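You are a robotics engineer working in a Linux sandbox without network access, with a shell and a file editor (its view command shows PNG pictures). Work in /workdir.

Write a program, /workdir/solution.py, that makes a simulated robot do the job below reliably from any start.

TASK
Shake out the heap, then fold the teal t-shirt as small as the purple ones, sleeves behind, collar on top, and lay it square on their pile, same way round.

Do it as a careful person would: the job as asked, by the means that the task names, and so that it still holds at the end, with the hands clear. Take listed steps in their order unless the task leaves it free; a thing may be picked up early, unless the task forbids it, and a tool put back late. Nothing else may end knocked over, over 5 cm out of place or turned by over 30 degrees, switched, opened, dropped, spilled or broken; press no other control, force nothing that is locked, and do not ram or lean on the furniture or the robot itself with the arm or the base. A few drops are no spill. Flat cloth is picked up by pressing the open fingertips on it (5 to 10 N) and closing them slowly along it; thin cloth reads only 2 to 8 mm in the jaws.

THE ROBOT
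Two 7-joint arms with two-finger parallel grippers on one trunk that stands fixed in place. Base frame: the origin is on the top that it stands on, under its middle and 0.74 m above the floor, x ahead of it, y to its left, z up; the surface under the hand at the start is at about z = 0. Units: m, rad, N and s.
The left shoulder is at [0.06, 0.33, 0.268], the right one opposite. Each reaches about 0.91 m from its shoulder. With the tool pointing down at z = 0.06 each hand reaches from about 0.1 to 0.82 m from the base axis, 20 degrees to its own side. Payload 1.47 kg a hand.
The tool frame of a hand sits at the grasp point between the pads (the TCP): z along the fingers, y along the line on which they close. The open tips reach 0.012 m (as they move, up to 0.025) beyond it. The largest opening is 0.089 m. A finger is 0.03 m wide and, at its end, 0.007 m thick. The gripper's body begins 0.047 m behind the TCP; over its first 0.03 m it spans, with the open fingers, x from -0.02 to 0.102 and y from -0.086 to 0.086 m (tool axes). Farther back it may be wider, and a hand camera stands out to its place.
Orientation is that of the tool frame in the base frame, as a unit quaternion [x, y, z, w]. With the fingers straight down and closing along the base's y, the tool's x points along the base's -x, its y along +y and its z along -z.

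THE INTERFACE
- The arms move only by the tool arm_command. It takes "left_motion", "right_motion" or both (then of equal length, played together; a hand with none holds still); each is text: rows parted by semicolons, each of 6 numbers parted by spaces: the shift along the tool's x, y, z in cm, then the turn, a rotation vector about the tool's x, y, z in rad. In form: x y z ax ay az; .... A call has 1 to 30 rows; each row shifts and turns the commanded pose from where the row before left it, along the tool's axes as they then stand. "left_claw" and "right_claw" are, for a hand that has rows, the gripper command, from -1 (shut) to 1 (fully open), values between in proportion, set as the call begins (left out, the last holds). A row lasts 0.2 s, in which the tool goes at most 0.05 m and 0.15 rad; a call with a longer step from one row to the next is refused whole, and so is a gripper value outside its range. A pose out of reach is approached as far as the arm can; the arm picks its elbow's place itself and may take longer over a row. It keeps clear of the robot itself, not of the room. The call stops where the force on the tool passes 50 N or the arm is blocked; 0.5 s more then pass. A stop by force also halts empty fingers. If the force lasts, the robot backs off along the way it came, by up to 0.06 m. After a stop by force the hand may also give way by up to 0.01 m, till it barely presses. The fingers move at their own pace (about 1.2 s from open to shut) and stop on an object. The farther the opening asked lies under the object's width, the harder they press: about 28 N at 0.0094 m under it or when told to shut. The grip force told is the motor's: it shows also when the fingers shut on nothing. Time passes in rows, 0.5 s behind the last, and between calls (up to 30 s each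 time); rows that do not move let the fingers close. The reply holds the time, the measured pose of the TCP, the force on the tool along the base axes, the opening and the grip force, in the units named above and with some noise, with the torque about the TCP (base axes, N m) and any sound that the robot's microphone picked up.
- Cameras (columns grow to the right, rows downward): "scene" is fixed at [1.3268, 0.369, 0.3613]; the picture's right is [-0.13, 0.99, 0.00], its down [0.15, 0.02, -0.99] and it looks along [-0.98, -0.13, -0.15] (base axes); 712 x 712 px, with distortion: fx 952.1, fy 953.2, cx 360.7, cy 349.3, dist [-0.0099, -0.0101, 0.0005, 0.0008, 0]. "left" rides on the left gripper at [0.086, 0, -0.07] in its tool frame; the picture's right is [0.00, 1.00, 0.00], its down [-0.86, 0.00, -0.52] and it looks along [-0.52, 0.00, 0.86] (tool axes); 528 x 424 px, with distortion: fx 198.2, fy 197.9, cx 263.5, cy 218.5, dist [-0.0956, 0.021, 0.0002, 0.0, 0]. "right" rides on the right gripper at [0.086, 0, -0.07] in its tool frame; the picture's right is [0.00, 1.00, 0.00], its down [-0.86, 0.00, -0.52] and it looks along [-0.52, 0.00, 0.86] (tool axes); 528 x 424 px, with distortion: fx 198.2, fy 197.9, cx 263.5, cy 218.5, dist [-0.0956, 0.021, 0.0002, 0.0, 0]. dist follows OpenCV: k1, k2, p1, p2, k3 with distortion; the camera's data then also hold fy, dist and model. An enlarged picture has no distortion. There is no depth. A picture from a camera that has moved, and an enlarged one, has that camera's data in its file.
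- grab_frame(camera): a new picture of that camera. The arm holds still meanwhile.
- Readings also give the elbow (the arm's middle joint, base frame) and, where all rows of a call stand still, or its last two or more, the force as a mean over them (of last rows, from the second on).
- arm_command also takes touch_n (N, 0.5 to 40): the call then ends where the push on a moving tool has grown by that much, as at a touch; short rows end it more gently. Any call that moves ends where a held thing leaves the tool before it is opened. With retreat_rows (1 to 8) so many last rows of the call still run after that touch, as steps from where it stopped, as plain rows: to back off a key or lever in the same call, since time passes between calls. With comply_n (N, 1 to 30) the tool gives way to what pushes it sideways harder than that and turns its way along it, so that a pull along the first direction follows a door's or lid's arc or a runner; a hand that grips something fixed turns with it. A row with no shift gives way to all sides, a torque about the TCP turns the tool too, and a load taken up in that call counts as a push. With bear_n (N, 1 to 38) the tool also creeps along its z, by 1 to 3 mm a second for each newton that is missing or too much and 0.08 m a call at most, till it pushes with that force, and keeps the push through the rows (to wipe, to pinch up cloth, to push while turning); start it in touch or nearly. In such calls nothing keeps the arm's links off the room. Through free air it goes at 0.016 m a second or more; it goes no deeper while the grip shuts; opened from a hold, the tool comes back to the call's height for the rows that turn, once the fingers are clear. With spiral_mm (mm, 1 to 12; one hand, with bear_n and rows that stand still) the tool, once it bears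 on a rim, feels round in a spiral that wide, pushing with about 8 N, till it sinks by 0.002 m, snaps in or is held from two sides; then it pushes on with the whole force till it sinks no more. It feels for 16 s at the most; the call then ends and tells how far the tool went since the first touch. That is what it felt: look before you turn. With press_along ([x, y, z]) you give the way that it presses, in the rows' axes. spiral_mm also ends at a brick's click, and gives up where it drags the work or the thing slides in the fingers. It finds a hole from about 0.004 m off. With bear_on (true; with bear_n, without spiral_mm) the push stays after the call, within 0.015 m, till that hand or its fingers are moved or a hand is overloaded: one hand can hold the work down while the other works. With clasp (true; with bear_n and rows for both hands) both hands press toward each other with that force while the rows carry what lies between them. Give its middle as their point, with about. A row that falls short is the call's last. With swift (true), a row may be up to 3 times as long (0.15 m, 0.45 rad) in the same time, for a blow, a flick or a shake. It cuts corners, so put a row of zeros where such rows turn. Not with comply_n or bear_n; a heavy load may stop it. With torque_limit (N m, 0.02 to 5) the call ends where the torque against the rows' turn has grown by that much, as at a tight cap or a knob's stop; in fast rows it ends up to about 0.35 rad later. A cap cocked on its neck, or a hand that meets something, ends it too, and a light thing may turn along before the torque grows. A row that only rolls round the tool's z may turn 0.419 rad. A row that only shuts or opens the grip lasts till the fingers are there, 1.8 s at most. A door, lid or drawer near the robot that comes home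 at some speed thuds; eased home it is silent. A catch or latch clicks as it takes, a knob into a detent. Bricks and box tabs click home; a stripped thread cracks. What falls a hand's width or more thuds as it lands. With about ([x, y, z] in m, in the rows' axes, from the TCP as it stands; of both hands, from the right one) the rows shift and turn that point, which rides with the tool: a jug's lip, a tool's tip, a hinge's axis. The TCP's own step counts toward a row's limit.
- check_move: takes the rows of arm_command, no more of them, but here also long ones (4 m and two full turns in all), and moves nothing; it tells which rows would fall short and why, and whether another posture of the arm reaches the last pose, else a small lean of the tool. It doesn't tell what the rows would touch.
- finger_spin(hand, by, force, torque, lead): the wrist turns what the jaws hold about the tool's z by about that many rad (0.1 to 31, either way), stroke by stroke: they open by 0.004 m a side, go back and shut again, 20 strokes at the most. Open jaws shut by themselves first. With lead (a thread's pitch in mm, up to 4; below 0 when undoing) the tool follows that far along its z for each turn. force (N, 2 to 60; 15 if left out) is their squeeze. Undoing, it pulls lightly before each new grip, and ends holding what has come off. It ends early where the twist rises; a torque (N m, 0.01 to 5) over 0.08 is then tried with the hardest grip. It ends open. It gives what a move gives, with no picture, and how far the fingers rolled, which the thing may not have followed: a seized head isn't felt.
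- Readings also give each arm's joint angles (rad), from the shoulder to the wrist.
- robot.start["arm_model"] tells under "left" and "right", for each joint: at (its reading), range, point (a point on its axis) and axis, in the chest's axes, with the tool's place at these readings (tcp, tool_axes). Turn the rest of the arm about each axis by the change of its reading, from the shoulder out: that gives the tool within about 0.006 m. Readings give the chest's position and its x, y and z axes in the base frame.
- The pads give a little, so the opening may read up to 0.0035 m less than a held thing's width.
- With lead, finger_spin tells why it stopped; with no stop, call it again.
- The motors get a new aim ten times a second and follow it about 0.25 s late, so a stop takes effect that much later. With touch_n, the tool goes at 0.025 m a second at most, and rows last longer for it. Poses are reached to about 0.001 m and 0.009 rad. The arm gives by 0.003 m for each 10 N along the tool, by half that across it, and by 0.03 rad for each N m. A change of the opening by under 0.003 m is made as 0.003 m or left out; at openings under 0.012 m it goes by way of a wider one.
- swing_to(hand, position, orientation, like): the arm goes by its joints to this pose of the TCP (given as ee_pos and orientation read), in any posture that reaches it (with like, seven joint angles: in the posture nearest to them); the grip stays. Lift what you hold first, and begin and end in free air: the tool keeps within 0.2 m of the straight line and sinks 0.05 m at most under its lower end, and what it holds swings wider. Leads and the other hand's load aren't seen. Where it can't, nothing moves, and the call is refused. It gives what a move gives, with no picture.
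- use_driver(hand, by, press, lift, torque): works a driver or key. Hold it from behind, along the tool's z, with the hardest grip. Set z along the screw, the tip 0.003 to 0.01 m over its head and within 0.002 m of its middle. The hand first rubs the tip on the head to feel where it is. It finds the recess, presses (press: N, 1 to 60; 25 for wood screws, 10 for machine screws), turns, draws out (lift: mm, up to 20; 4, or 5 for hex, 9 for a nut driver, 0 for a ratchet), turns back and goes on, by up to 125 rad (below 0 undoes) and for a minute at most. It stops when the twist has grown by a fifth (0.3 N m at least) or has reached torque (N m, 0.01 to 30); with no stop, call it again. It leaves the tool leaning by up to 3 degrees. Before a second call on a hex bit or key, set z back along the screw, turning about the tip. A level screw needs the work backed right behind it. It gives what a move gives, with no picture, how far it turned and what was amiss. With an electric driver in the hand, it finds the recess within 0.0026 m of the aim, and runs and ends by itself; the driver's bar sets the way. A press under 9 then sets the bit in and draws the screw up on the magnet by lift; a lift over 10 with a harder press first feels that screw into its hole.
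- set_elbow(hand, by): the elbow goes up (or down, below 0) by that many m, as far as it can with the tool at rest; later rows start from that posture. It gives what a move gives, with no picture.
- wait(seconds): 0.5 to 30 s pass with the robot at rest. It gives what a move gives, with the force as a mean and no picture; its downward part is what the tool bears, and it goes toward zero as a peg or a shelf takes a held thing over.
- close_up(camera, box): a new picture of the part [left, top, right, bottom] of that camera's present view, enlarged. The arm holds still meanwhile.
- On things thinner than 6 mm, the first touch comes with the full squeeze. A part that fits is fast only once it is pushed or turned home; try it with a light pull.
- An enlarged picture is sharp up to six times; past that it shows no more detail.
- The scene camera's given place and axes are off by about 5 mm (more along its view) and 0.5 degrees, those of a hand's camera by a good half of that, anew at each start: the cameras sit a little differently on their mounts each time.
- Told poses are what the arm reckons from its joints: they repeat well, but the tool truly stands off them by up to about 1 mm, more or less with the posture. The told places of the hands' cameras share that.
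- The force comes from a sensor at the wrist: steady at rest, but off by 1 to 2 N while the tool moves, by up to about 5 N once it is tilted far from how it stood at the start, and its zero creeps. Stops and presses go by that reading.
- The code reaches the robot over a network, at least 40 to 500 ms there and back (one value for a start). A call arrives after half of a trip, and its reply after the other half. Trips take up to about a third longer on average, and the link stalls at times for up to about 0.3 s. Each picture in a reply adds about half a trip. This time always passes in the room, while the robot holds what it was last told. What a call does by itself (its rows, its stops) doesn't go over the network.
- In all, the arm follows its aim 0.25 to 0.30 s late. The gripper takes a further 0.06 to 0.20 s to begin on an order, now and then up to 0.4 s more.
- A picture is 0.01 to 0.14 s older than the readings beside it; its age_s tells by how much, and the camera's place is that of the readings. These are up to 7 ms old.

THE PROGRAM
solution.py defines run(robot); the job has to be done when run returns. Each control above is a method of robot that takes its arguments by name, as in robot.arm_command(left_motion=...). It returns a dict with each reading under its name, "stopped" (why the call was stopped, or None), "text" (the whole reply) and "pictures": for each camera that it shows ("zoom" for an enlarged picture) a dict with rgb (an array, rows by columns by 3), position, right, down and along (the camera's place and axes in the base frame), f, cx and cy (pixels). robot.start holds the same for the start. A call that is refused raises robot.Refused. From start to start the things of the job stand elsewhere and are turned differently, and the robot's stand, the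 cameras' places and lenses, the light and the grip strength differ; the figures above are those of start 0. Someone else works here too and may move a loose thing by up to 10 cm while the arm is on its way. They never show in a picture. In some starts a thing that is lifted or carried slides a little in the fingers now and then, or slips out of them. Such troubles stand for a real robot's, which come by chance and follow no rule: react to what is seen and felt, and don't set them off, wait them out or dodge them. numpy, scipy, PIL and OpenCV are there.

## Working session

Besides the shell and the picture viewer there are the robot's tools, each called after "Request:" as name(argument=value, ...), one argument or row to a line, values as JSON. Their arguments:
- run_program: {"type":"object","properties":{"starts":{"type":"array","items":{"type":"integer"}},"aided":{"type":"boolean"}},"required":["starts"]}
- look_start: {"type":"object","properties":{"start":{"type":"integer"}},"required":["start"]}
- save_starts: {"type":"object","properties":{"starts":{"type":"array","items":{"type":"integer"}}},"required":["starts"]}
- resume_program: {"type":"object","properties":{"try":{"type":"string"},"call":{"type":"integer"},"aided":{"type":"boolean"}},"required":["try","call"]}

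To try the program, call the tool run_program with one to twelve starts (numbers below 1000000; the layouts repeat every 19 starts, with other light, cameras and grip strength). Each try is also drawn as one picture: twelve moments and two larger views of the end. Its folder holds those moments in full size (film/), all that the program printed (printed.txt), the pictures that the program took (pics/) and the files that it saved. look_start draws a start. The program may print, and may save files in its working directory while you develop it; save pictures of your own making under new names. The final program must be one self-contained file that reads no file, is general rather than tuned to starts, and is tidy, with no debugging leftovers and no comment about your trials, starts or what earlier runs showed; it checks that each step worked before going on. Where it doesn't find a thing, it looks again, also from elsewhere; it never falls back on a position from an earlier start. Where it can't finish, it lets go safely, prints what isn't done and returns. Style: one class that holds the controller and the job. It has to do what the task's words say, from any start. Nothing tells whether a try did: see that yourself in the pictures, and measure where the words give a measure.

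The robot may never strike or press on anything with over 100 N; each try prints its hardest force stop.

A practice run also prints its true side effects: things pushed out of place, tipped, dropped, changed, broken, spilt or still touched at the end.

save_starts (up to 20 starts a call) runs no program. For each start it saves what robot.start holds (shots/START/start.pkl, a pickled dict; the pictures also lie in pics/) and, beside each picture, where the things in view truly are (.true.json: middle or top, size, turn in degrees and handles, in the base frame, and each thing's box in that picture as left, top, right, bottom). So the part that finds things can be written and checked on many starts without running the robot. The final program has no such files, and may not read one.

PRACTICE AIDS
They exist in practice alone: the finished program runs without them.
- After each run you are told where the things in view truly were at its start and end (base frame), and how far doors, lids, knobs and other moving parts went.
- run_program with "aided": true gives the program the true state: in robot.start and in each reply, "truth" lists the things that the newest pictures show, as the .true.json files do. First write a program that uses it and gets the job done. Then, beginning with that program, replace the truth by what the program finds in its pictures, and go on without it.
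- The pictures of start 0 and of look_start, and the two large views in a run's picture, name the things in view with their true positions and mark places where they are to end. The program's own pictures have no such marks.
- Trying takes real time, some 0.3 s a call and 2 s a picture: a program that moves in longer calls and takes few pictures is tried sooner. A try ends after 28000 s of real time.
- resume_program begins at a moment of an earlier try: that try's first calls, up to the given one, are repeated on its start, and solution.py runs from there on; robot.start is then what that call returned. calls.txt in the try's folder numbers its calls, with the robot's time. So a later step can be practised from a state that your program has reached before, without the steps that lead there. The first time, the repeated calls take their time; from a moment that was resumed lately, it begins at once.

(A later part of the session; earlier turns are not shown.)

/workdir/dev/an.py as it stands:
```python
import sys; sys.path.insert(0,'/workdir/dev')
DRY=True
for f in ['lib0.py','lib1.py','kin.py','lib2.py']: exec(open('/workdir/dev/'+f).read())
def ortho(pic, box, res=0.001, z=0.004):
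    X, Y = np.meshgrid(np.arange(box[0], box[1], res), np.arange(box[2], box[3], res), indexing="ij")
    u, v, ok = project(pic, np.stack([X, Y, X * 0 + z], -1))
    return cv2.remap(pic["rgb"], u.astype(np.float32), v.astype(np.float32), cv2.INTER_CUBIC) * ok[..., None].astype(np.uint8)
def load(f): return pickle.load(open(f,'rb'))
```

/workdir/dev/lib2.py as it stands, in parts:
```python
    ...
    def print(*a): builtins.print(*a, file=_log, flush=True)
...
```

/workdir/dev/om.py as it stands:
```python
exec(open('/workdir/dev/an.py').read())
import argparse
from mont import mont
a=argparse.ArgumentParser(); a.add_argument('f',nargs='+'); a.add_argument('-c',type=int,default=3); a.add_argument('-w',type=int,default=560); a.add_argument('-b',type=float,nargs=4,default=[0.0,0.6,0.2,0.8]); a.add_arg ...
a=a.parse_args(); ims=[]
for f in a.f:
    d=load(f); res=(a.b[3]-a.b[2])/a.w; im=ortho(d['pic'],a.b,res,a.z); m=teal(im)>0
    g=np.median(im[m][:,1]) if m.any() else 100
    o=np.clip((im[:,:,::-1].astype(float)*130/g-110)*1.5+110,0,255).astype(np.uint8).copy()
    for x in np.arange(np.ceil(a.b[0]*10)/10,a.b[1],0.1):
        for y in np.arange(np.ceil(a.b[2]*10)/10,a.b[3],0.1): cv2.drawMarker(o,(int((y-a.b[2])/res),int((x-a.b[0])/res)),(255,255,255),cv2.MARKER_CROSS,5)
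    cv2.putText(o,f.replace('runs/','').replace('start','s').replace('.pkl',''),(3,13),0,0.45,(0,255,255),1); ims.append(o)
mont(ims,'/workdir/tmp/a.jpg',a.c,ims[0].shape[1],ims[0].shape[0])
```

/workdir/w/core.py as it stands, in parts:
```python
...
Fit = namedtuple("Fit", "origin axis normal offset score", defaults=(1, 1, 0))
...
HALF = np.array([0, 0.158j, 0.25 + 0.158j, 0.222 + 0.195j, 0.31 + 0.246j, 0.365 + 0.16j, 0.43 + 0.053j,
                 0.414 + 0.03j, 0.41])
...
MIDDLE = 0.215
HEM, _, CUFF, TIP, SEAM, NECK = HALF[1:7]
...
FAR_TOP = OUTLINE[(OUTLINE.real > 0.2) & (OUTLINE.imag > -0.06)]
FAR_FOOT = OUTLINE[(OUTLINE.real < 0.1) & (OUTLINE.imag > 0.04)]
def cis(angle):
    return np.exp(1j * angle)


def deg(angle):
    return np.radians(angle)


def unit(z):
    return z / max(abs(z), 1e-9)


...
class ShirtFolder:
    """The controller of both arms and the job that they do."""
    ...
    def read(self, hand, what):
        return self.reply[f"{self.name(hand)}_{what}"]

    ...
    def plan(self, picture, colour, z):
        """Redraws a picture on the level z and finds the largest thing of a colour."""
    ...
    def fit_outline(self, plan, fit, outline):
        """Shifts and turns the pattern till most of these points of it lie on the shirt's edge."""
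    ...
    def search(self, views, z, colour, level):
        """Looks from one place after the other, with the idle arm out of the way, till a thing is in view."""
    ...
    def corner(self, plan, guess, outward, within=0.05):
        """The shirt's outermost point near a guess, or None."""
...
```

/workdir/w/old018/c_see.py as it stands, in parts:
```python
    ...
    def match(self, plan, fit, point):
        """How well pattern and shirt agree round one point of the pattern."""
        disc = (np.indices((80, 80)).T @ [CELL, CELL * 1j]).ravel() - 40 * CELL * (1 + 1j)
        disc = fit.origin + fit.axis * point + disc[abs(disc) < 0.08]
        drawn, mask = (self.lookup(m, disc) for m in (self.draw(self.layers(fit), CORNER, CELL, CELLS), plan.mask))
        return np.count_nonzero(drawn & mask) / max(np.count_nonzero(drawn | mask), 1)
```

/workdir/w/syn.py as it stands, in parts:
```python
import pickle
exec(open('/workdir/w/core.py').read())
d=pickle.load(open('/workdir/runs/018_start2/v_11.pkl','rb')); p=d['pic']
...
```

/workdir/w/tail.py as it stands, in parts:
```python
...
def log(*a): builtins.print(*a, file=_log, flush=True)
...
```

View /workdir/tmp/a.jpg

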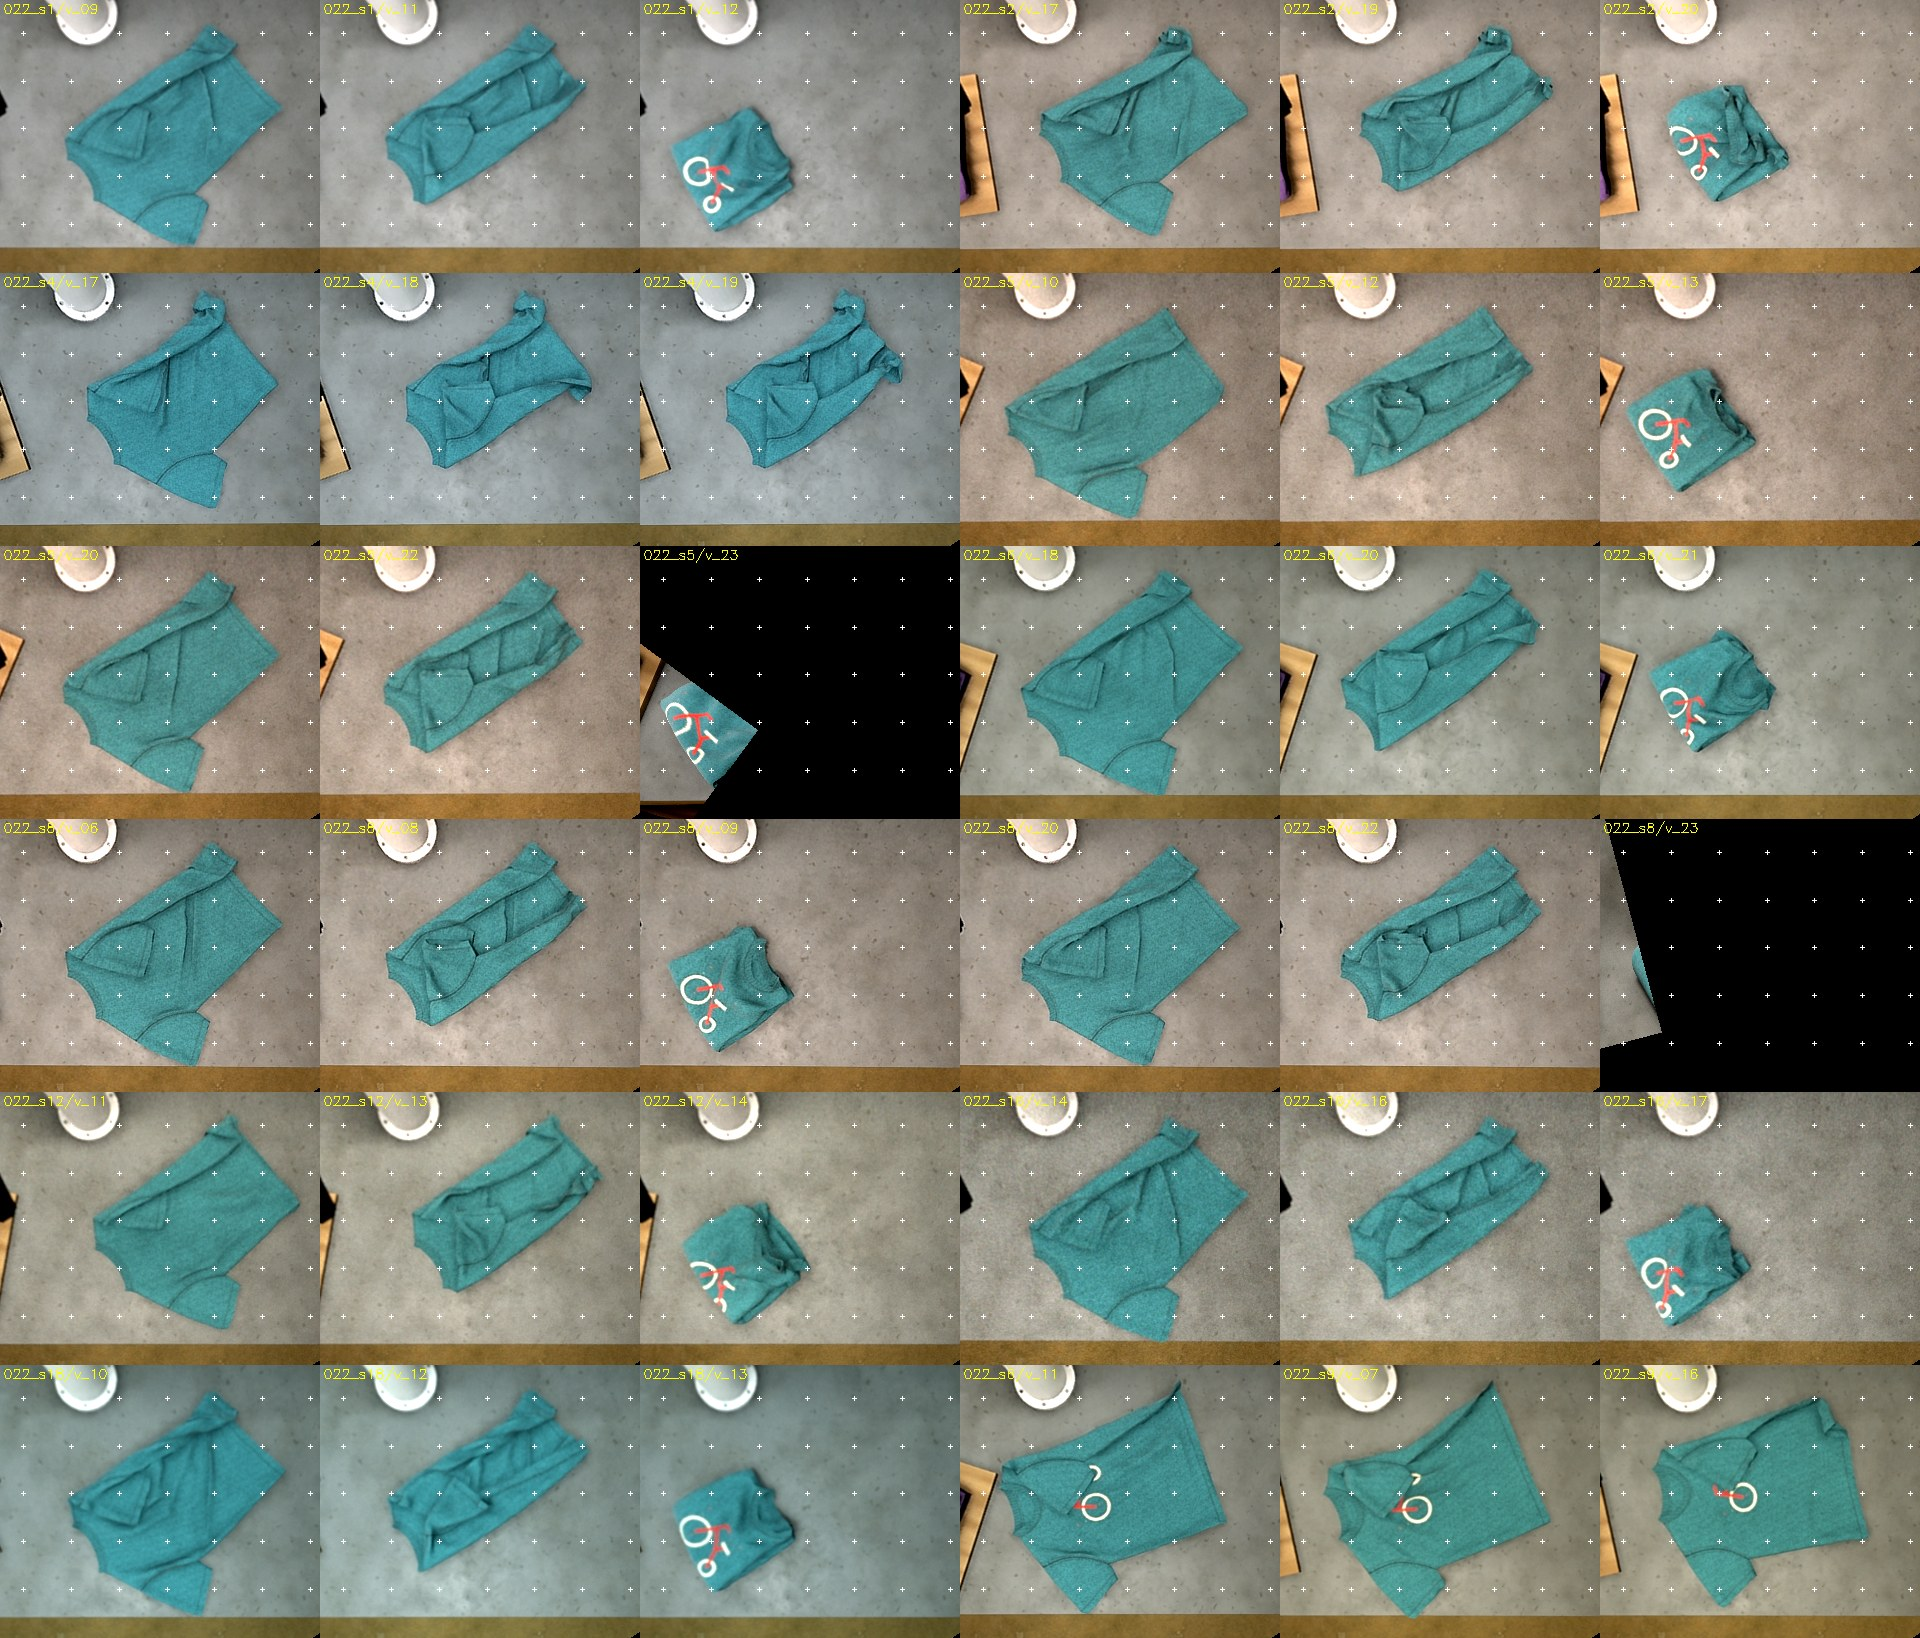

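```bash
cd /workdir; grep -B16 -A8 'force on the tool' runs/022_start5/log.txt | cut -c1-200 | head -40; echo; grep -B7 -A6 -m1 'STOPPED' runs/022_start6/log.txt | cut -c1-330; echo; grep -B6 -A12 -m1 'REFUSED' runs/022_start1/log.txt | cut -c1-250;  python3 dev/om.py runs/022_start5/v_0{4,5,6}.pkl -c 3 -w 400 -b 0.0 0.62 0.15 0.87; grep -h -B3 -m2 'STOPPED.*left the tool' runs/022_start{1,4,14,15,16}/log.txt | cut -c1-260 | grep -v '^!'
```

```text
  #45 t=100.0/502 swi l p=[0.321 0.5   0.45 ] F=[ 0.4  0.6 -0.7] w=0.0253 e=[-0.06  0.27  0.53] q=[-0.5 -0.7 -0.   2.  -0.   1.6  0. ]
  #46 t=102.3/504 arm l p=[0.32 0.5  0.45] F=[ 0.5  0.3 -0.7] w=0.0888 e=[-0.06  0.27  0.53] q=[-0.5 -0.7 -0.   2.  -0.   1.6  0. ]
  #47 PIC v_05 left {'own_corners': [[0.366, 0.635, 0.016], [0.081, 0.729, 0.005], [0.386, 0.688, 0.009], [0.255, 0.32, 0.016]], 'neck': [0.382, 0.423, 0.002], 'top_z': 0.039, 'lies_open': 0.57}
= fit_creased Fit(O=(0.002,0.584) th=-23 n=-130 off=0.018 sc=0.917)
> spread [{1:G((0.369,0.370) in156) 0:G((0.377,0.689) in-123)} 0.460 (0.300,0.300) 2.042] 
> pinch [{1:[(0.369,0.370,0.033 y66 l27@66) (-0.914,0.406)] 0:[(0.377,0.689,0.033 y-33 l0@0) (-0.539,-0.842)]}] 
  #48 t=106.5/508 swi l p=[0.377 0.688 0.133] F=[-0.3  0.2  0. ] w=0.0888 e=[0.13 0.4  0.55] q=[-0.8  0.2 -0.1  2.1  0.   0.8 -1.4]
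  #49 t=109.5/512 swi r p=[0.351 0.327 0.134] F=[ 0.1 -0.1  0.7] w=0.0243 e=[ 0.15 -0.13  0.47] q=[ 1.1  0.7  0.   1.6 -0.   0.5  0. ]
  #50 t=111.3/517 arm l p=[0.377 0.69  0.033] F=[ 0.   0.3 -0.3] w=0.0355 e=[0.16 0.44 0.52] q=[-0.8  0.4 -0.   2.2  0.   0.6 -1.4]
  #50 t=111.3/517 arm r p=[0.369 0.37  0.033] F=[0.2 0.  0.3] w=0.0355 e=[ 0.17 -0.08  0.38] q=[ 1.1  1.   0.   1.3 -0.   0.4  0. ]
  #51 t=113.0/527 arm r p=[0.369 0.371 0.031] F=[-0.3 -1.4  5.5] w=0.0355 e=[ 0.17 -0.08  0.38] q=[ 1.1  1.   0.   1.3 -0.   0.4  0. ]
  #52 t=114.9/541 arm r p=[0.354 0.379 0.031] F=[ 1.1 -1.1  6.1] w=0.0029 e=[ 0.17 -0.08  0.38] q=[ 1.2  1.  -0.   1.3 -0.   0.4  0.1]
  #53 t=116.4/553 arm l p=[0.378 0.69  0.027] F=[-0.6 -0.3  4.4] w=0.0360 e=[0.17 0.44 0.52] q=[-0.8  0.4 -0.   2.2  0.   0.6 -1.4]
  #54 t=118.3/570 arm l p=[0.369 0.676 0.027] F=[0.  0.9 6. ] w=0.0024 e=[0.16 0.44 0.53] q=[-0.8  0.3 -0.   2.3  0.   0.5 -1.4]
  #55 t=121.4/603 arm l p=[0.481 0.514 0.484] F=[-1.  -0.3  2.8] w=0.0024 e=[0.11 0.35 0.56] q=[-0.5  0.   0.1  1.3  0.   1.8 -0.7]
  #55 t=121.4/603 arm r p=[0.469 0.107 0.481] F=[ 0.8 -0.4 -0.3] w=0.0000 e=[ 0.11 -0.27  0.56] q=[ 0.9  0.1 -0.1  1.4  0.   1.2  0.3]
  STOPPED stopped in row 10 (right hand): the force on the tool passed its limit at 50 N (the readings are from after the stop); the commanded pose is now the measured one
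! spread failed: stopped in row 10 (right hand): the force on the tool passed its limit at 50 N (the readings are from after the stop); the commanded pose is now the measured one
> recover [] 
  #56 t=123.9/619 arm r p=[0.47  0.107 0.479] F=[0.1 0.  0.5] w=0.0248 e=[ 0.11 -0.27  0.56] q=[ 0.9  0.1 -0.1  1.4  0.   1.2  0.3]
  #57 t=125.5/628 arm r p=[0.453 0.088 0.572] F=[0.1 0.1 0.6] w=0.0248 e=[ 0.09 -0.3   0.56] q=[ 0.9 -0.  -0.1  1.4  0.   1.1  0.3]
  #58 t=127.4/637 swi r p=[ 0.4   -0.1    0.349] F=[-0.2 -0.1  0.5] w=0.0248 e=[ 0.05 -0.35  0.57] q=[ 0.8 -0.2 -0.2  1.9 -0.   1.4  0. ]
> trail [0] 
  #59 t=129.6/651 arm l p=[0.4   0.621 0.56 ] F=[ 0.8  0.3 -1.5] w=0.0024 e=[0.07 0.34 0.57] q=[-0.7 -0.1 -0.   1.3 -0.   1.7 -0. ]
  #60 t=131.5/668 arm l p=[0.4  0.62 0.56] F=[ 0.6  0.6 -0.7] w=0.0024 e=[0.07 0.34 0.57] q=[-0.6 -0.1 -0.1  1.3 -0.   1.7  0. ]
  #61 t=136.4/706 arm l p=[0.349 0.3   0.04 ] F=[ 0.   0.7 -0.2] w=0.0024 e=[0.06 0.31 0.56] q=[-0.2 -0.2  0.3  2.9  0.1  0.4  0. ]

  #270 t=525.5/3210 arm r p=[0.432 0.135 0.105] F=[-0.1 -0.8  0.2] w=0.0018 e=[ 0.16 -0.19  0.51] q=[ 1.   0.4 -0.1  1.9 -0.1  0.6  0.3]
  #271 t=530.0/3276 arm l p=[0.353 0.496 0.046] F=[0.1 0.2 0.2] w=0.0018 e=[0.11 0.36 0.56] q=[ 0.1  0.  -0.6  2.6  0.1  0.7  0.1]
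  #271 t=530.0/3276 arm r p=[0.223 0.421 0.055] F=[-0.3 -0.9  0.1] w=0.0018 e=[ 0.1  -0.06  0.39] q=[ 1.4  1.  -0.1  1.3 -0.2  0.4  0.9]
  #272 t=532.3/3309 arm l p=[0.353 0.496 0.046] F=[-0.1  0.6  0.1] w=0.0248 e=[0.11 0.36 0.56] q=[ 0.1  0.  -0.6  2.6  0.1  0.7  0.1]
  #272 t=532.3/3309 arm r p=[0.221 0.421 0.054] F=[-0.4 -0.6  0.4] w=0.0248 e=[ 0.1  -0.06  0.39] q=[ 1.4  1.  -0.1  1.3 -0.2  0.4  0.9]
  #273 t=533.0/3321 arm l p=[0.353 0.496 0.046] F=[0.  0.7 0. ] w=0.0248 e=[0.11 0.36 0.56] q=[ 0.1  0.  -0.6  2.6  0.1  0.7  0.1]
  #273 t=533.0/3321 arm r p=[0.222 0.421 0.055] F=[-0.5 -0.8  0.3] w=0.0248 e=[ 0.1  -0.06  0.39] q=[ 1.4  1.  -0.1  1.3 -0.2  0.4  0.9]
  STOPPED stopped in row 1 (left hand): the arm was blocked (arm near the other arm); the commanded pose is now the measured one
! fold_in_half failed: stopped in row 1 (left hand): the arm was blocked (arm near the other arm); the commanded pose is now the measured one
> recover [] 
  #274 t=533.8/3333 arm l p=[0.353 0.496 0.046] F=[-0.2  0.6 -0.1] w=0.0248 e=[0.11 0.36 0.56] q=[ 0.1  0.  -0.6  2.6  0.1  0.7  0.1]
  #275 t=534.9/3350 arm l p=[0.354 0.496 0.053] F=[-0.5  0.1  0.3] w=0.0248 e=[0.11 0.36 0.56] q=[ 0.1  0.  -0.6  2.6  0.   0.7  0.1]
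  STOPPED stopped in row 3 (left hand): the arm was blocked (arm near the other arm); the commanded pose is now the measured one
  #276 t=535.8/3361 arm r p=[0.222 0.421 0.055] F=[-0.3 -0.9  0.3] w=0.0248 e=[ 0.1  -0.06  0.39] q=[ 1.4  1.  -0.1  1.3 -0.2  0.4  0.9]

  #154 t=293.3/1693 arm r p=[0.274 0.359 0.046] F=[ 1.  -0.9 -0.5] w=0.0036 e=[ 0.12 -0.08  0.41] q=[ 1.3  0.9 -0.   1.3 -0.2  0.6  0.8]
  #155 t=294.7/1708 arm l p=[0.404 0.437 0.046] F=[0.  0.1 0. ] w=0.0249 e=[0.13 0.35 0.56] q=[-0.2  0.1 -0.1  2.5  0.1  0.7  0.2]
  #155 t=294.7/1708 arm r p=[0.274 0.359 0.046] F=[ 0.2 -0.5 -0.8] w=0.0244 e=[ 0.12 -0.08  0.41] q=[ 1.3  0.9 -0.   1.3 -0.2  0.6  0.8]
  #156 t=296.0/1720 arm l p=[0.391 0.466 0.136] F=[ 0.3  0.  -0.3] w=0.0249 e=[0.07 0.34 0.56] q=[-0.2 -0.1 -0.2  2.5  0.   1.   0.2]
  #156 t=296.0/1720 arm r p=[0.247 0.372 0.136] F=[ 0.7 -0.5 -0.7] w=0.0244 e=[ 0.11 -0.1   0.44] q=[ 1.4  0.8 -0.   1.3 -0.2  0.7  0.8]
> lay_on_pile [(0.586,-0.810)] 
  REFUSED swing_to it found no way there; nothing moved
  #157 t=297.1/1723 arm l p=[0.392 0.465 0.196] F=[ 0.3 -0.4 -0.3] w=0.0249 e=[0.04 0.33 0.56] q=[-0.2 -0.2 -0.2  2.4 -0.   1.1  0.2]
  REFUSED swing_to it found no way there; nothing moved
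! lay_on_pile failed: it found no way there; nothing moved
> recover [] 
  #158 t=298.0/1724 arm l p=[0.392 0.466 0.196] F=[ 0.2  0.  -0.2] w=0.0249 e=[0.04 0.33 0.56] q=[-0.2 -0.2 -0.2  2.4 -0.   1.1  0.2]
  #159 t=299.2/1725 arm l p=[0.398 0.469 0.286] F=[ 0.2 -0.2 -0.5] w=0.0249 e=[0.03 0.33 0.56] q=[-0.2 -0.3 -0.1  2.1 -0.   1.4  0.2]
  #160 t=300.0/1726 arm r p=[0.246 0.372 0.136] F=[ 0.3 -0.4 -1.3] w=0.0244 e=[ 0.11 -0.1   0.45] q=[ 1.4  0.8 -0.   1.3 -0.2  0.7  0.8]
  #161 t=301.3/1727 arm r p=[0.236 0.358 0.226] F=[ 0.6 -0.9 -0.6] w=0.0244 e=[ 0.1  -0.13  0.48] q=[ 1.4  0.6 -0.   1.3 -0.2  0.9  0.8]
  #162 t=303.0/1729 swi r p=[ 0.4  -0.1   0.35] F=[0.2 0.2 0.2] w=0.0244 e=[ 0.06 -0.35  0.56] q=[ 0.9 -0.2 -0.2  1.9 -0.1  1.4  0. ]
  #163 t=305.1/1730 swi l p=[0.32 0.5  0.45] F=[ 0.1 -0.1 -0.4] w=0.0249 e=[-0.06  0.27  0.53] q=[-0.5 -0.7 -0.   2.  -0.   1.6  0. ]
  #164 t=307.6/1733 arm l p=[0.32 0.5  0.45] F=[ 0.2 -0.2 -0.1] w=0.0888 e=[-0.06  0.27  0.53] q=[-0.5 -0.7 -0.   2.  -0.   1.6  0. ]
  #165 PIC v_12 left {'own_corners': [[0.315, 0.407, 0.002], [0.411, 0.461, 0.015], [0.412, 0.361, 0.011], [0.405, 0.368, 0.024]], 'neck': [0.329, 0.432, 0.002], 'top_z': 0.043, 'lies_open': 0.28}
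  #169 t=313.8/1769 arm l p=[0.346 0.234 0.032] F=[-1.5 -1.2  8. ] w=0.0011 e=[0.07 0.3  0.56] q=[-0.2 -0.1  0.6  2.9  0.2  0.4 -0.2]
> trail [0] 
  #170 t=316.4/1802 arm l p=[0.377 0.463 0.392] F=[0.6 0.  0.1] w=0.0000 e=[-0.    0.29  0.56] q=[-0.5 -0.4  0.1  2.   0.   1.6 -0.2]
  STOPPED stopped in row 11 (left hand): the held thing left the tool; the commanded pose is now the measured one
--
  #262 t=543.6/3267 arm r p=[0.646 0.251 0.117] F=[0.4 0.4 1.9] w=0.0024 e=[ 0.25 -0.13  0.38] q=[ 0.8  1.  -0.   1.2  0.   0.2  0.9]
  #263 t=547.3/3312 arm l p=[0.124 0.741 0.035] F=[ 0.3  0.2 -0.2] w=0.0000 e=[0.08 0.44 0.55] q=[-1.3  0.2 -0.1  2.4  0.   0.5 -0.8]
  #263 t=547.3/3312 arm r p=[0.341 0.315 0.034] F=[0.3 0.7 0.3] w=0.0024 e=[ 0.17 -0.09  0.41] q=[ 1.1  0.9  0.1  1.3 -0.   0.7  0.8]
  STOPPED stopped in row 14 (left hand): the held thing left the tool; the commanded pose is now the measured one
--
  #216 t=398.4/2180 arm l p=[0.299 0.685 0.027] F=[ 0.8 -0.2  6.9] w=0.0011 e=[0.13 0.43 0.54] q=[-1.   0.2  0.   2.4 -0.   0.5 -1.9]
  #217 t=401.5/2212 arm l p=[0.478 0.48  0.517] F=[ 0.5 -0.2  0. ] w=0.0000 e=[0.1  0.34 0.56] q=[-0.6 -0.   0.3  1.3  0.   1.8 -0.9]
  #217 t=401.5/2212 arm r p=[0.481 0.123 0.515] F=[-0.2  0.1 -0.3] w=0.0021 e=[ 0.12 -0.28  0.55] q=[ 0.4  0.1  0.5  1.4 -0.1  1.   0.8]
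  STOPPED stopped in row 10 (left hand): the held thing left the tool; the commanded pose is now the measured one
--
  #54 t=105.5/502 arm l p=[0.409 0.638 0.027] F=[-0.3  0.3  6. ] w=0.0020 e=[0.17 0.43 0.53] q=[-0.7  0.3 -0.   2.3  0.   0.5 -1.4]
  #55 t=108.4/534 arm l p=[0.479 0.53  0.515] F=[-0.3  0.2 -0.1] w=0.0000 e=[0.1  0.35 0.56] q=[-0.5 -0.   0.1  1.3  0.   1.7 -0.6]
  #55 t=108.4/534 arm r p=[0.48  0.07  0.514] F=[-0.2 -1.3 -1.2] w=0.0025 e=[ 0.11 -0.29  0.56] q=[ 0.8  0.  -0.   1.4 -0.   1.2  0.3]
  STOPPED stopped in row 10 (left hand): the held thing left the tool; the commanded pose is now the measured one
--
  #263 t=503.8/3120 arm l p=[0.021 0.611 0.027] F=[-2.1 -1.   8. ] w=0.0013 e=[0.02 0.34 0.56] q=[-1.  -0.2 -0.8  2.9 -0.3  0.4  0.2]
> trail [0] 
  #264 t=507.1/3152 arm l p=[0.303 0.616 0.448] F=[ 0.3  0.1 -0.2] w=0.0000 e=[0.03 0.32 0.56] q=[-0.6 -0.3 -0.2  1.7 -0.1  1.7  0.1]
  STOPPED stopped in row 13 (left hand): the held thing left the tool; the commanded pose is now the measured one
--
  #268 t=578.1/3857 arm r p=[0.48  0.065 0.512] F=[1.2 0.  0.2] w=0.0025 e=[ 0.1  -0.29  0.56] q=[ 0.6  0.   0.1  1.4  0.   1.2 -0.1]
  #269 t=579.6/3871 arm l p=[0.52  0.534 0.499] F=[-0.5  0.3 -0.5] w=0.0000 e=[0.13 0.36 0.56] q=[-0.5  0.1  0.1  1.2 -0.   1.7 -0.5]
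  #269 t=579.6/3871 arm r p=[0.519 0.065 0.498] F=[ 1.6 -0.3  0.3] w=0.0025 e=[ 0.13 -0.28  0.55] q=[ 0.6  0.1  0.1  1.3  0.   1.2 -0.2]
  STOPPED stopped in row 1 (left hand): the held thing left the tool; the commanded pose is now the measured one
```

View /workdir/tmp/a.jpg

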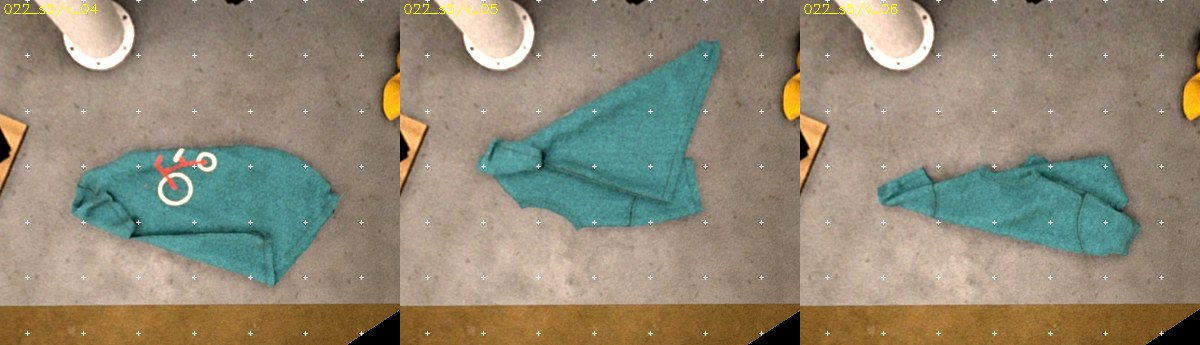

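```bash
cd /workdir; cat > dev/off.py <<'P'
import pickle, glob, re, sys, types
exec(open('/workdir/w/core.py').read())
np.set_printoptions(precision=3, suppress=True, linewidth=170)
F = ShirtFolder(types.SimpleNamespace(start={}))
def ld(f): return pickle.load(open(f,'rb'))
def teal_truth(d): return [o for o in d['truth'] or [] if 'teal' in o['name']][0]
def after(run, key, nth=1):
    """pictures that come nth after a log line that starts with key"""
    for d in sorted(glob.glob('/workdir/runs/%s_start*' % run), key=lambda s:int(s.split('start')[1])):
        c=None
        for l in open(d+'/log.txt'):
            if re.match(key,l): c=0
            m=re.search(r'PIC (v_\d+)',l)
            if m and c is not None:
                c+=1
                if c==nth: yield d+'/'+m[1]+'.pkl'; c=None
def nm(f): return f.split('runs/')[1].replace('start','s').replace('.pkl','')
P
cat > tmp/s1.py <<'P'
exec(open('/workdir/dev/off.py').read())
for run in ('019','022'):
  for f in after(run,'> fold_first_side'):
    d=ld(f); plan=F.plan(d['pic'],F.is_teal,0.006); t=teal_truth(d)
    tops=[F.fit_outline(plan,Fit(plan.points.mean()-cis(deg(a))*MIDDLE,cis(deg(a))),FAR_TOP) for a in (-55,-75)]
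    top=max(tops,key=lambda f:f.score)
    g=F.corner(plan,top.origin+top.axis*HEM,top.axis*cis(deg(135)),0.15)
    if g is None: print(nm(f),'none'); continue
    arm=top.origin+top.axis*HALF[2]
    ax=unit(arm-g.xy); hem=F.fit_outline(plan,Fit(g.xy-ax*HEM,ax),FAR_FOOT)
    e=min(abs(complex(*c[:2])-g.xy) for c in t['own_corners'][:2])
    foot=F.corner(plan,top.origin+top.axis*np.conj(HEM),top.axis*cis(deg(225)),0.15)
    print('%-14s top %.0f %.2f  side %.3f hem %.0f %.2f  true corner off %.3f  hemlen %.3f ang %.0f open %.2f area %d'%(nm(f),np.degrees(np.angle(top.axis)),top.score,abs(arm-g.xy),np.degrees(np.angle(hem.axis)),hem.score,e,abs(foot.xy-g.xy) if foot else 0,np.degrees(np.angle((foot.xy-g.xy)/(arm-g.xy))) if foot else 0,t['lies_open'],len(plan.points)))
P
python3 tmp/s1.py; cat tmp/wd.py; python3 tmp/wd.py 022 | tail -30
```

```text
019_s0/v_05    top -60 0.95  side 0.266 hem -48 1.00  true corner off 0.003  hemlen 0.296 ang -98 open 0.92 area 34313
019_s0/v_12    top -78 0.83  side 0.268 hem -61 1.00  true corner off 0.004  hemlen 0.306 ang -103 open 0.89 area 33376
019_s2/v_05 none
019_s2/v_10    top -87 0.78  side 0.222 hem -57 0.93  true corner off 0.040  hemlen 0.245 ang -109 open 0.82 area 30012
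019_s3/v_05    top -82 0.83  side 0.210 hem -72 0.87  true corner off 0.031  hemlen 0.269 ang -116 open 0.80 area 29314
019_s5/v_09    top -61 0.98  side 0.256 hem -50 1.00  true corner off 0.012  hemlen 0.291 ang -97 open 0.93 area 33026
019_s6/v_04    top -65 0.98  side 0.260 hem -56 1.00  true corner off 0.009  hemlen 0.298 ang -97 open 0.93 area 34311
019_s8/v_09    top -63 0.98  side 0.264 hem -53 1.00  true corner off 0.010  hemlen 0.307 ang -94 open 0.95 area 34116
019_s9/v_05    top -60 1.00  side 0.184 hem -68 0.93  true corner off 0.010  hemlen 0.308 ang -112 open 0.88 area 32109
019_s9/v_18    top -61 0.88  side 0.172 hem -67 0.93  true corner off 0.054  hemlen 0.317 ang -115 open 0.84 area 30498
019_s10/v_04   top -62 0.98  side 0.221 hem -66 0.87  true corner off 0.022  hemlen 0.309 ang -104 open 0.93 area 33577
019_s11/v_05   top -63 0.98  side 0.269 hem -52 1.00  true corner off 0.004  hemlen 0.307 ang -94 open 0.98 area 36056
019_s11/v_14   top -93 0.71  side 0.166 hem -50 1.00  true corner off 0.059  hemlen 0.000 ang 0 open 0.61 area 21958
019_s13/v_04   top -65 0.83  side 0.197 hem -62 0.93  true corner off 0.052  hemlen 0.318 ang -109 open 0.83 area 30914
022_s1/v_08    top -63 0.98  side 0.267 hem -53 1.00  true corner off 0.004  hemlen 0.301 ang -96 open 0.97 area 35249
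022_s1/v_16    top -60 0.98  side 0.134 hem -75 0.80  true corner off 0.074  hemlen 0.330 ang -118 open 0.83 area 30227
022_s1/v_24    top -85 0.83  side 0.231 hem -58 1.00  true corner off 0.050  hemlen 0.268 ang -113 open 0.87 area 31586
022_s2/v_06    top -87 0.78  side 0.262 hem -60 1.00  true corner off 0.003  hemlen 0.262 ang -97 open 0.82 area 29922
022_s2/v_10    top -110 0.63  side 0.188 hem -71 1.00  true corner off 0.026  hemlen 0.000 ang 0 open 0.83 area 30362
022_s2/v_16    top -60 0.95  side 0.201 hem -60 0.87  true corner off 0.051  hemlen 0.303 ang -110 open 0.86 area 31155
022_s4/v_06    top -60 0.98  side 0.205 hem -71 0.80  true corner off 0.007  hemlen 0.300 ang -109 open 0.90 area 33063
022_s4/v_11    top -60 0.98  side 0.155 hem -67 0.87  true corner off 0.072  hemlen 0.329 ang -117 open 0.84 area 30621
022_s4/v_16    top -58 0.98  side 0.208 hem -61 0.93  true corner off 0.037  hemlen 0.310 ang -108 open 0.91 area 33516
022_s5/v_08    top -58 0.98  side 0.261 hem -49 1.00  true corner off 0.009  hemlen 0.289 ang -95 open 0.97 area 34433
022_s5/v_19    top -60 0.98  side 0.264 hem -50 1.00  true corner off 0.013  hemlen 0.299 ang -95 open 0.96 area 33898
022_s6/v_05    top -60 0.95  side 0.171 hem -64 0.87  true corner off 0.014  hemlen 0.314 ang -117 open 0.84 area 30931
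022_s6/v_10    top -59 0.98  side 0.265 hem -46 1.00  true corner off 0.009  hemlen 0.298 ang -97 open 0.94 area 34794
022_s6/v_17    top -63 0.95  side 0.270 hem -52 1.00  true corner off 0.008  hemlen 0.306 ang -94 open 0.95 area 35204
022_s8/v_05    top -63 0.98  side 0.263 hem -52 1.00  true corner off 0.009  hemlen 0.304 ang -96 open 0.93 area 33722
022_s8/v_13    top -85 0.59  side 0.166 hem -67 1.00  true corner off 0.010  hemlen 0.325 ang -97 open 0.69 area 24392
022_s8/v_19    top -64 0.95  side 0.261 hem -56 1.00  true corner off 0.009  hemlen 0.304 ang -96 open 0.94 area 33887
022_s9/v_06    top -62 1.00  side 0.244 hem -55 1.00  true corner off 0.010  hemlen 0.299 ang -99 open 0.94 area 34736
022_s9/v_15    top -64 0.95  side 0.214 hem -59 1.00  true corner off 0.036  hemlen 0.310 ang -107 open 0.90 area 32489
022_s9/v_20    top -66 0.98  side 0.266 hem -56 1.00  true corner off 0.005  hemlen 0.303 ang -94 open 0.97 area 35114
022_s12/v_05   top -86 0.80  side 0.260 hem -62 1.00  true corner off 0.008  hemlen 0.278 ang -98 open 0.85 area 30943
022_s12/v_09   top -64 0.98  side 0.223 hem -62 0.93  true corner off 0.033  hemlen 0.298 ang -103 open 0.93 area 33605
022_s14/v_07   top -56 0.98  side 0.207 hem -55 1.00  true corner off 0.058  hemlen 0.302 ang -107 open 0.89 area 33958
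022_s14/v_14   top -63 0.95  side 0.271 hem -54 1.00  true corner off 0.004  hemlen 0.320 ang -94 open 0.92 area 35253
022_s14/v_20   top -62 0.98  side 0.213 hem -65 1.00  true corner off 0.046  hemlen 0.320 ang -107 open 0.89 area 33901
022_s15/v_10   top -60 0.95  side 0.185 hem -62 0.93  true corner off 0.073  hemlen 0.318 ang -114 open 0.87 area 31924
022_s15/v_18   top -63 0.95  side 0.173 hem -71 0.80  true corner off 0.073  hemlen 0.314 ang -119 open 0.84 area 31009
022_s15/v_25   top -61 0.98  side 0.166 hem -67 0.93  true corner off 0.088  hemlen 0.318 ang -113 open 0.85 area 30683
022_s16/v_06 none
022_s16/v_13   top -57 0.98  side 0.254 hem -51 1.00  true corner off 0.004  hemlen 0.302 ang -98 open 0.97 area 35520
022_s18/v_05   top -85 0.76  side 0.278 hem -62 1.00  true corner off 0.006  hemlen 0.298 ang -98 open 0.86 area 33281
022_s18/v_09   top -58 0.90  side 0.239 hem -55 1.00  true corner off 0.019  hemlen 0.294 ang -99 open 0.88 area 33265
022_s18/v_20   top -63 0.93  side 0.185 hem -65 0.87  true corner off 0.058  hemlen 0.316 ang -115 open 0.84 area 31990
import re,sys,glob
for f in sorted(glob.glob('runs/%s_start*/log.txt'%sys.argv[1])):
    L=open(f).read().split('\n'); out=[]; ctx=''
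    for i,l in enumerate(L):
        m=re.match(r'> (drag|spread|smooth|fold_second_side|fold_in_half|lay_on_pile)',l)
        if m:
            ctx=m[1][:2] if m[1]!='spread' else ('LL' if ' 0.367 ' in l else 'side' if '(0.170,0.255)' in l else 'ends')
            if m[1]=='fold_in_half': ctx='half'
        if l.startswith('> pinch'):
            ws=[]; prev={}
            for k in L[i+1:]:
                m=re.match(r'  #\d+ t=\S+ (\w+) (\w) p=\[ *(\S+) +(\S+) +([\d.]+) *\].* w=([\d.]+)',k)
                if not m: break
                w=float(m[6]); z=float(m[5])
                if prev.get(m[2],0)>0.03 and w<0.02: ws.append('%s%.1f/%.0f'%(m[2],w*1000,z*1000))
                prev[m[2]]=w
            out.append(ctx+':'+','.join(ws))
    print(f[9:-8],' '.join(o for o in out if o[:2] not in sys.argv[2:]))
start1 dr:l3.1/29 ends:r3.9/28,l0.0/28,l0.0/28,l0.0/28 dr:l3.6/28 ends:r3.6/30,l2.0/29 ends:r3.1/30,l2.5/27 side:r2.8/27,l2.5/27 ends:r3.9/30,l2.5/27 fo:l2.5/27 fo:l3.9/29 half:r3.6/30,l6.7/29 dr:l1.1/32 dr:l2.0/30 ends:r3.1/29,l3.1/28 side:r2.5/30,l2.5/27 sm:l2.8/29 sm:l2.8/29 dr:l2.5/28 ends:r2.5/30,l2.8/31 dr:l2.8/27 ends:r2.8/29,l2.5/27 side:r2.8/29,l2.5/27
start12 dr:l2.4/31 ends:r2.4/28,l2.0/27 side:r2.8/29,l2.4/27 dr:l2.0/27 ends:r2.8/29,l0.0/28,l3.2/28 side:r2.8/28,l2.4/27 ends:r2.0/29,l2.4/29 sm:l0.0/29,l0.0/29,l3.2/28 fo:l1.6/27 fo:l2.8/28 half:r2.8/30,l3.2/28 dr:l0.4/34,l0.0/33,l2.0/34 dr:l0.0/28,l1.6/28 ends:r3.2/29,l2.4/29 dr:l4.8/27 ends:r2.8/28,l2.4/29 dr:l1.6/27 ends:r2.8/29,l2.0/27
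start14 dr:l0.0/27,l0.0/27,l0.0/27 dr:l2.9/29 ends:r2.9/29,l2.1/28 ends:r0.0/30,r2.1/30,l2.1/27 side:r2.1/28,l1.5/27 ends:r2.1/26,l0.0/29,l3.2/29 sm:l2.5/29 dr:l0.0/30,l0.0/30,l0.0/30 dr:l0.0/28,l2.1/27 ends:r2.5/28,l2.1/28 side:r2.5/30,l2.5/27 ends:r2.1/29,l1.1/27 dr:l2.5/29 ends:r2.5/31,l0.0/28,l2.1/29 dr:l2.1/27 ends:r2.5/29,l0.0/28,l2.9/28 side:r2.1/28,l2.5/27 sm:l0.0/29,l2.5/29
start15 dr:l4.7/30 dr:l2.0/28 ends:r3.5/29,l2.5/27 ends:r2.5/30,l2.0/27 dr:l2.0/30 dr:l2.7/28 ends:r2.5/29,l2.5/28 side:r2.5/28,l2.5/27 sm:l3.2/28 sm:l3.2/28 dr:l2.7/29 ends:r3.2/28,l3.2/32 dr:l2.5/27 ends:r3.5/28,l2.0/27 side:r2.5/29,l2.5/27 sm:l2.7/29 sm:l3.2/29 dr:l0.0/27,l1.3/27 dr:l2.0/27 ends:r2.5/29,l2.7/29 side:r2.5/28,l2.0/27 sm:l2.5/29
start16 dr:l3.2/29 ends:r2.9/30,l0.0/28,l0.0/28,l2.2/29 side:r3.2/30,l2.5/28 dr:l2.5/28 ends:r2.5/28,l0.0/28,l3.2/29 dr:l2.5/27 ends:r2.5/28,l2.5/27 ends:r3.2/30,l2.2/27 side:r2.5/27,l2.5/26 ends:r2.2/29,l2.5/27 fo:l2.2/26 fo:l2.2/29 half:r6.8/30,l2.5/29 dr:l0.0/33,l0.0/32,l2.2/33 dr:l2.2/28 ends:r2.5/27,l1.1/27 dr:l2.2/29
start18 dr:l2.4/30 ends:r2.8/29,l2.1/28 side:r2.4/30,l2.1/27 dr:l2.1/28 ends:r2.1/29,l0.0/29,l2.4/29 side:r2.4/28,l1.8/28 ends:r0.0/29,r2.1/29,l2.4/28 fo:l2.1/28 fo:l2.8/30 half:r2.4/29,l0.0/28,l3.5/28 dr:l0.0/33,l0.0/33,l0.0/33 dr:l2.4/33 dr:l2.4/28 ends:r2.1/28,l2.1/28 dr:l2.1/28 ends:r2.4/28,l1.8/28 side:r2.1/29,l2.4/28 sm:l0.0/29,l2.8/29 sm:l2.4/29
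start2 dr:l3.2/32 ends:r3.2/28,l2.4/27 ends:r4.0/29,l2.4/27 side:r2.7/29,l2.4/27 dr:l2.0/27 ends:r2.4/29,l2.4/30 side:r2.4/29,l2.4/27 dr:l2.4/27 ends:r3.2/28,l2.4/27 dr:l2.4/27 ends:r2.4/29,l2.0/29 side:r2.4/29,l3.2/28 ends:r2.4/29,l3.6/29 fo:l2.0/27 fo:l3.6/28 half:r5.2/30,l4.8/29 dr:l3.6/32 ends:r4.0/28,l2.4/29
start4 dr:l3.2/29 ends:r2.4/30,l2.4/31 ends:r2.8/27,l2.4/27 side:r2.0/29,l2.0/27 sm:l2.0/30 dr:l2.0/27 ends:r2.4/29,l3.6/29 side:r2.4/28,l2.0/27 sm:l2.8/28 dr:l2.0/27 ends:r2.4/29,l2.8/28 side:r2.0/30,l2.0/27 ends:r1.5/28,l2.4/29 fo:l2.0/27 fo:l2.4/29 dr:l2.4/33 ends:r2.4/27,l1.5/29 dr:l2.8/29 ends:r2.4/28,l0.0/27,l2.0/27
start5 dr:l4.0/31 dr:l2.9/28 ends:r3.5/29,l3.2/27 ends:r2.9/31,l2.4/27 ends:r2.9/29,l2.9/27 side:r2.4/28,l2.9/27 ends:r1.9/29,l2.9/27 sm:l2.9/27 fo:l2.4/27 fo:l4.0/27 half:r3.5/30,l4.8/28 dr:l0.0/32,l2.9/32 dr:l3.2/29 ends:r2.4/30,l2.9/27 dr:l2.4/27 ends:r2.9/29,l2.9/28 side:r2.4/30,l2.4/27 ends:r3.5/29,l2.4/27 fo:l3.5/27 fo:l2.9/27 half:r3.2/30,l3.2/29
start6 dr:l2.8/29 ends:r2.8/28,l1.8/29 side:r0.0/28,r2.1/28,l2.1/27 sm:l0.0/31,l2.4/31 dr:l2.4/27 ends:r2.4/29,l3.2/28 side:r2.4/29,l2.4/29 ends:r2.1/29,l2.4/27 dr:l1.8/28 ends:r2.4/27,l3.2/29 dr:l2.1/27 ends:r2.1/29,l2.4/27 side:r2.1/28,l2.4/27 ends:r2.1/30,l2.4/27 fo:l3.5/27 fo:l3.8/27 half:r1.8/29,l1.8/29 dr:l2.4/33 dr:l2.1/28 ends:r2.4/28,l2.4/28
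start8 dr:l3.6/29 ends:r3.3/29,l3.3/31 side:r2.4/29,l2.1/27 ends:r2.1/30,l2.4/27 fo:l2.4/27 fo:l3.9/28 half:r2.7/31,l3.3/29 dr:l2.4/34 dr:l3.9/31 ends:r2.7/29,l3.6/28 side:r2.1/29,l2.1/29 dr:l2.7/27 ends:r2.7/28,l2.7/27 dr:l2.4/27 ends:r2.4/29,l2.4/27 side:r2.1/29,l2.1/27 ends:r2.4/30,l2.4/27 fo:l2.7/27 fo:l2.7/28 half:r3.9/29,l4.5/29
start9 dr:l4.5/31 dr:l2.5/28 ends:r2.5/29,l2.5/30 side:r2.5/30,l2.5/28 ends:r2.0/30,l2.0/28 dr:l3.9/27 ends:r2.8/28,l0.0/29,l0.0/29,l2.0/29 dr:l2.5/28 ends:r2.8/29,l2.8/29 dr:l2.0/28 ends:r2.5/28,l2.8/29 side:r2.5/29,l2.5/27 ends:r2.5/30,l2.0/29 dr:l2.5/28 ends:r3.9/29,l2.5/28 side:r2.8/28,l2.0/27 ends:r2.0/30,l2.5/28
```

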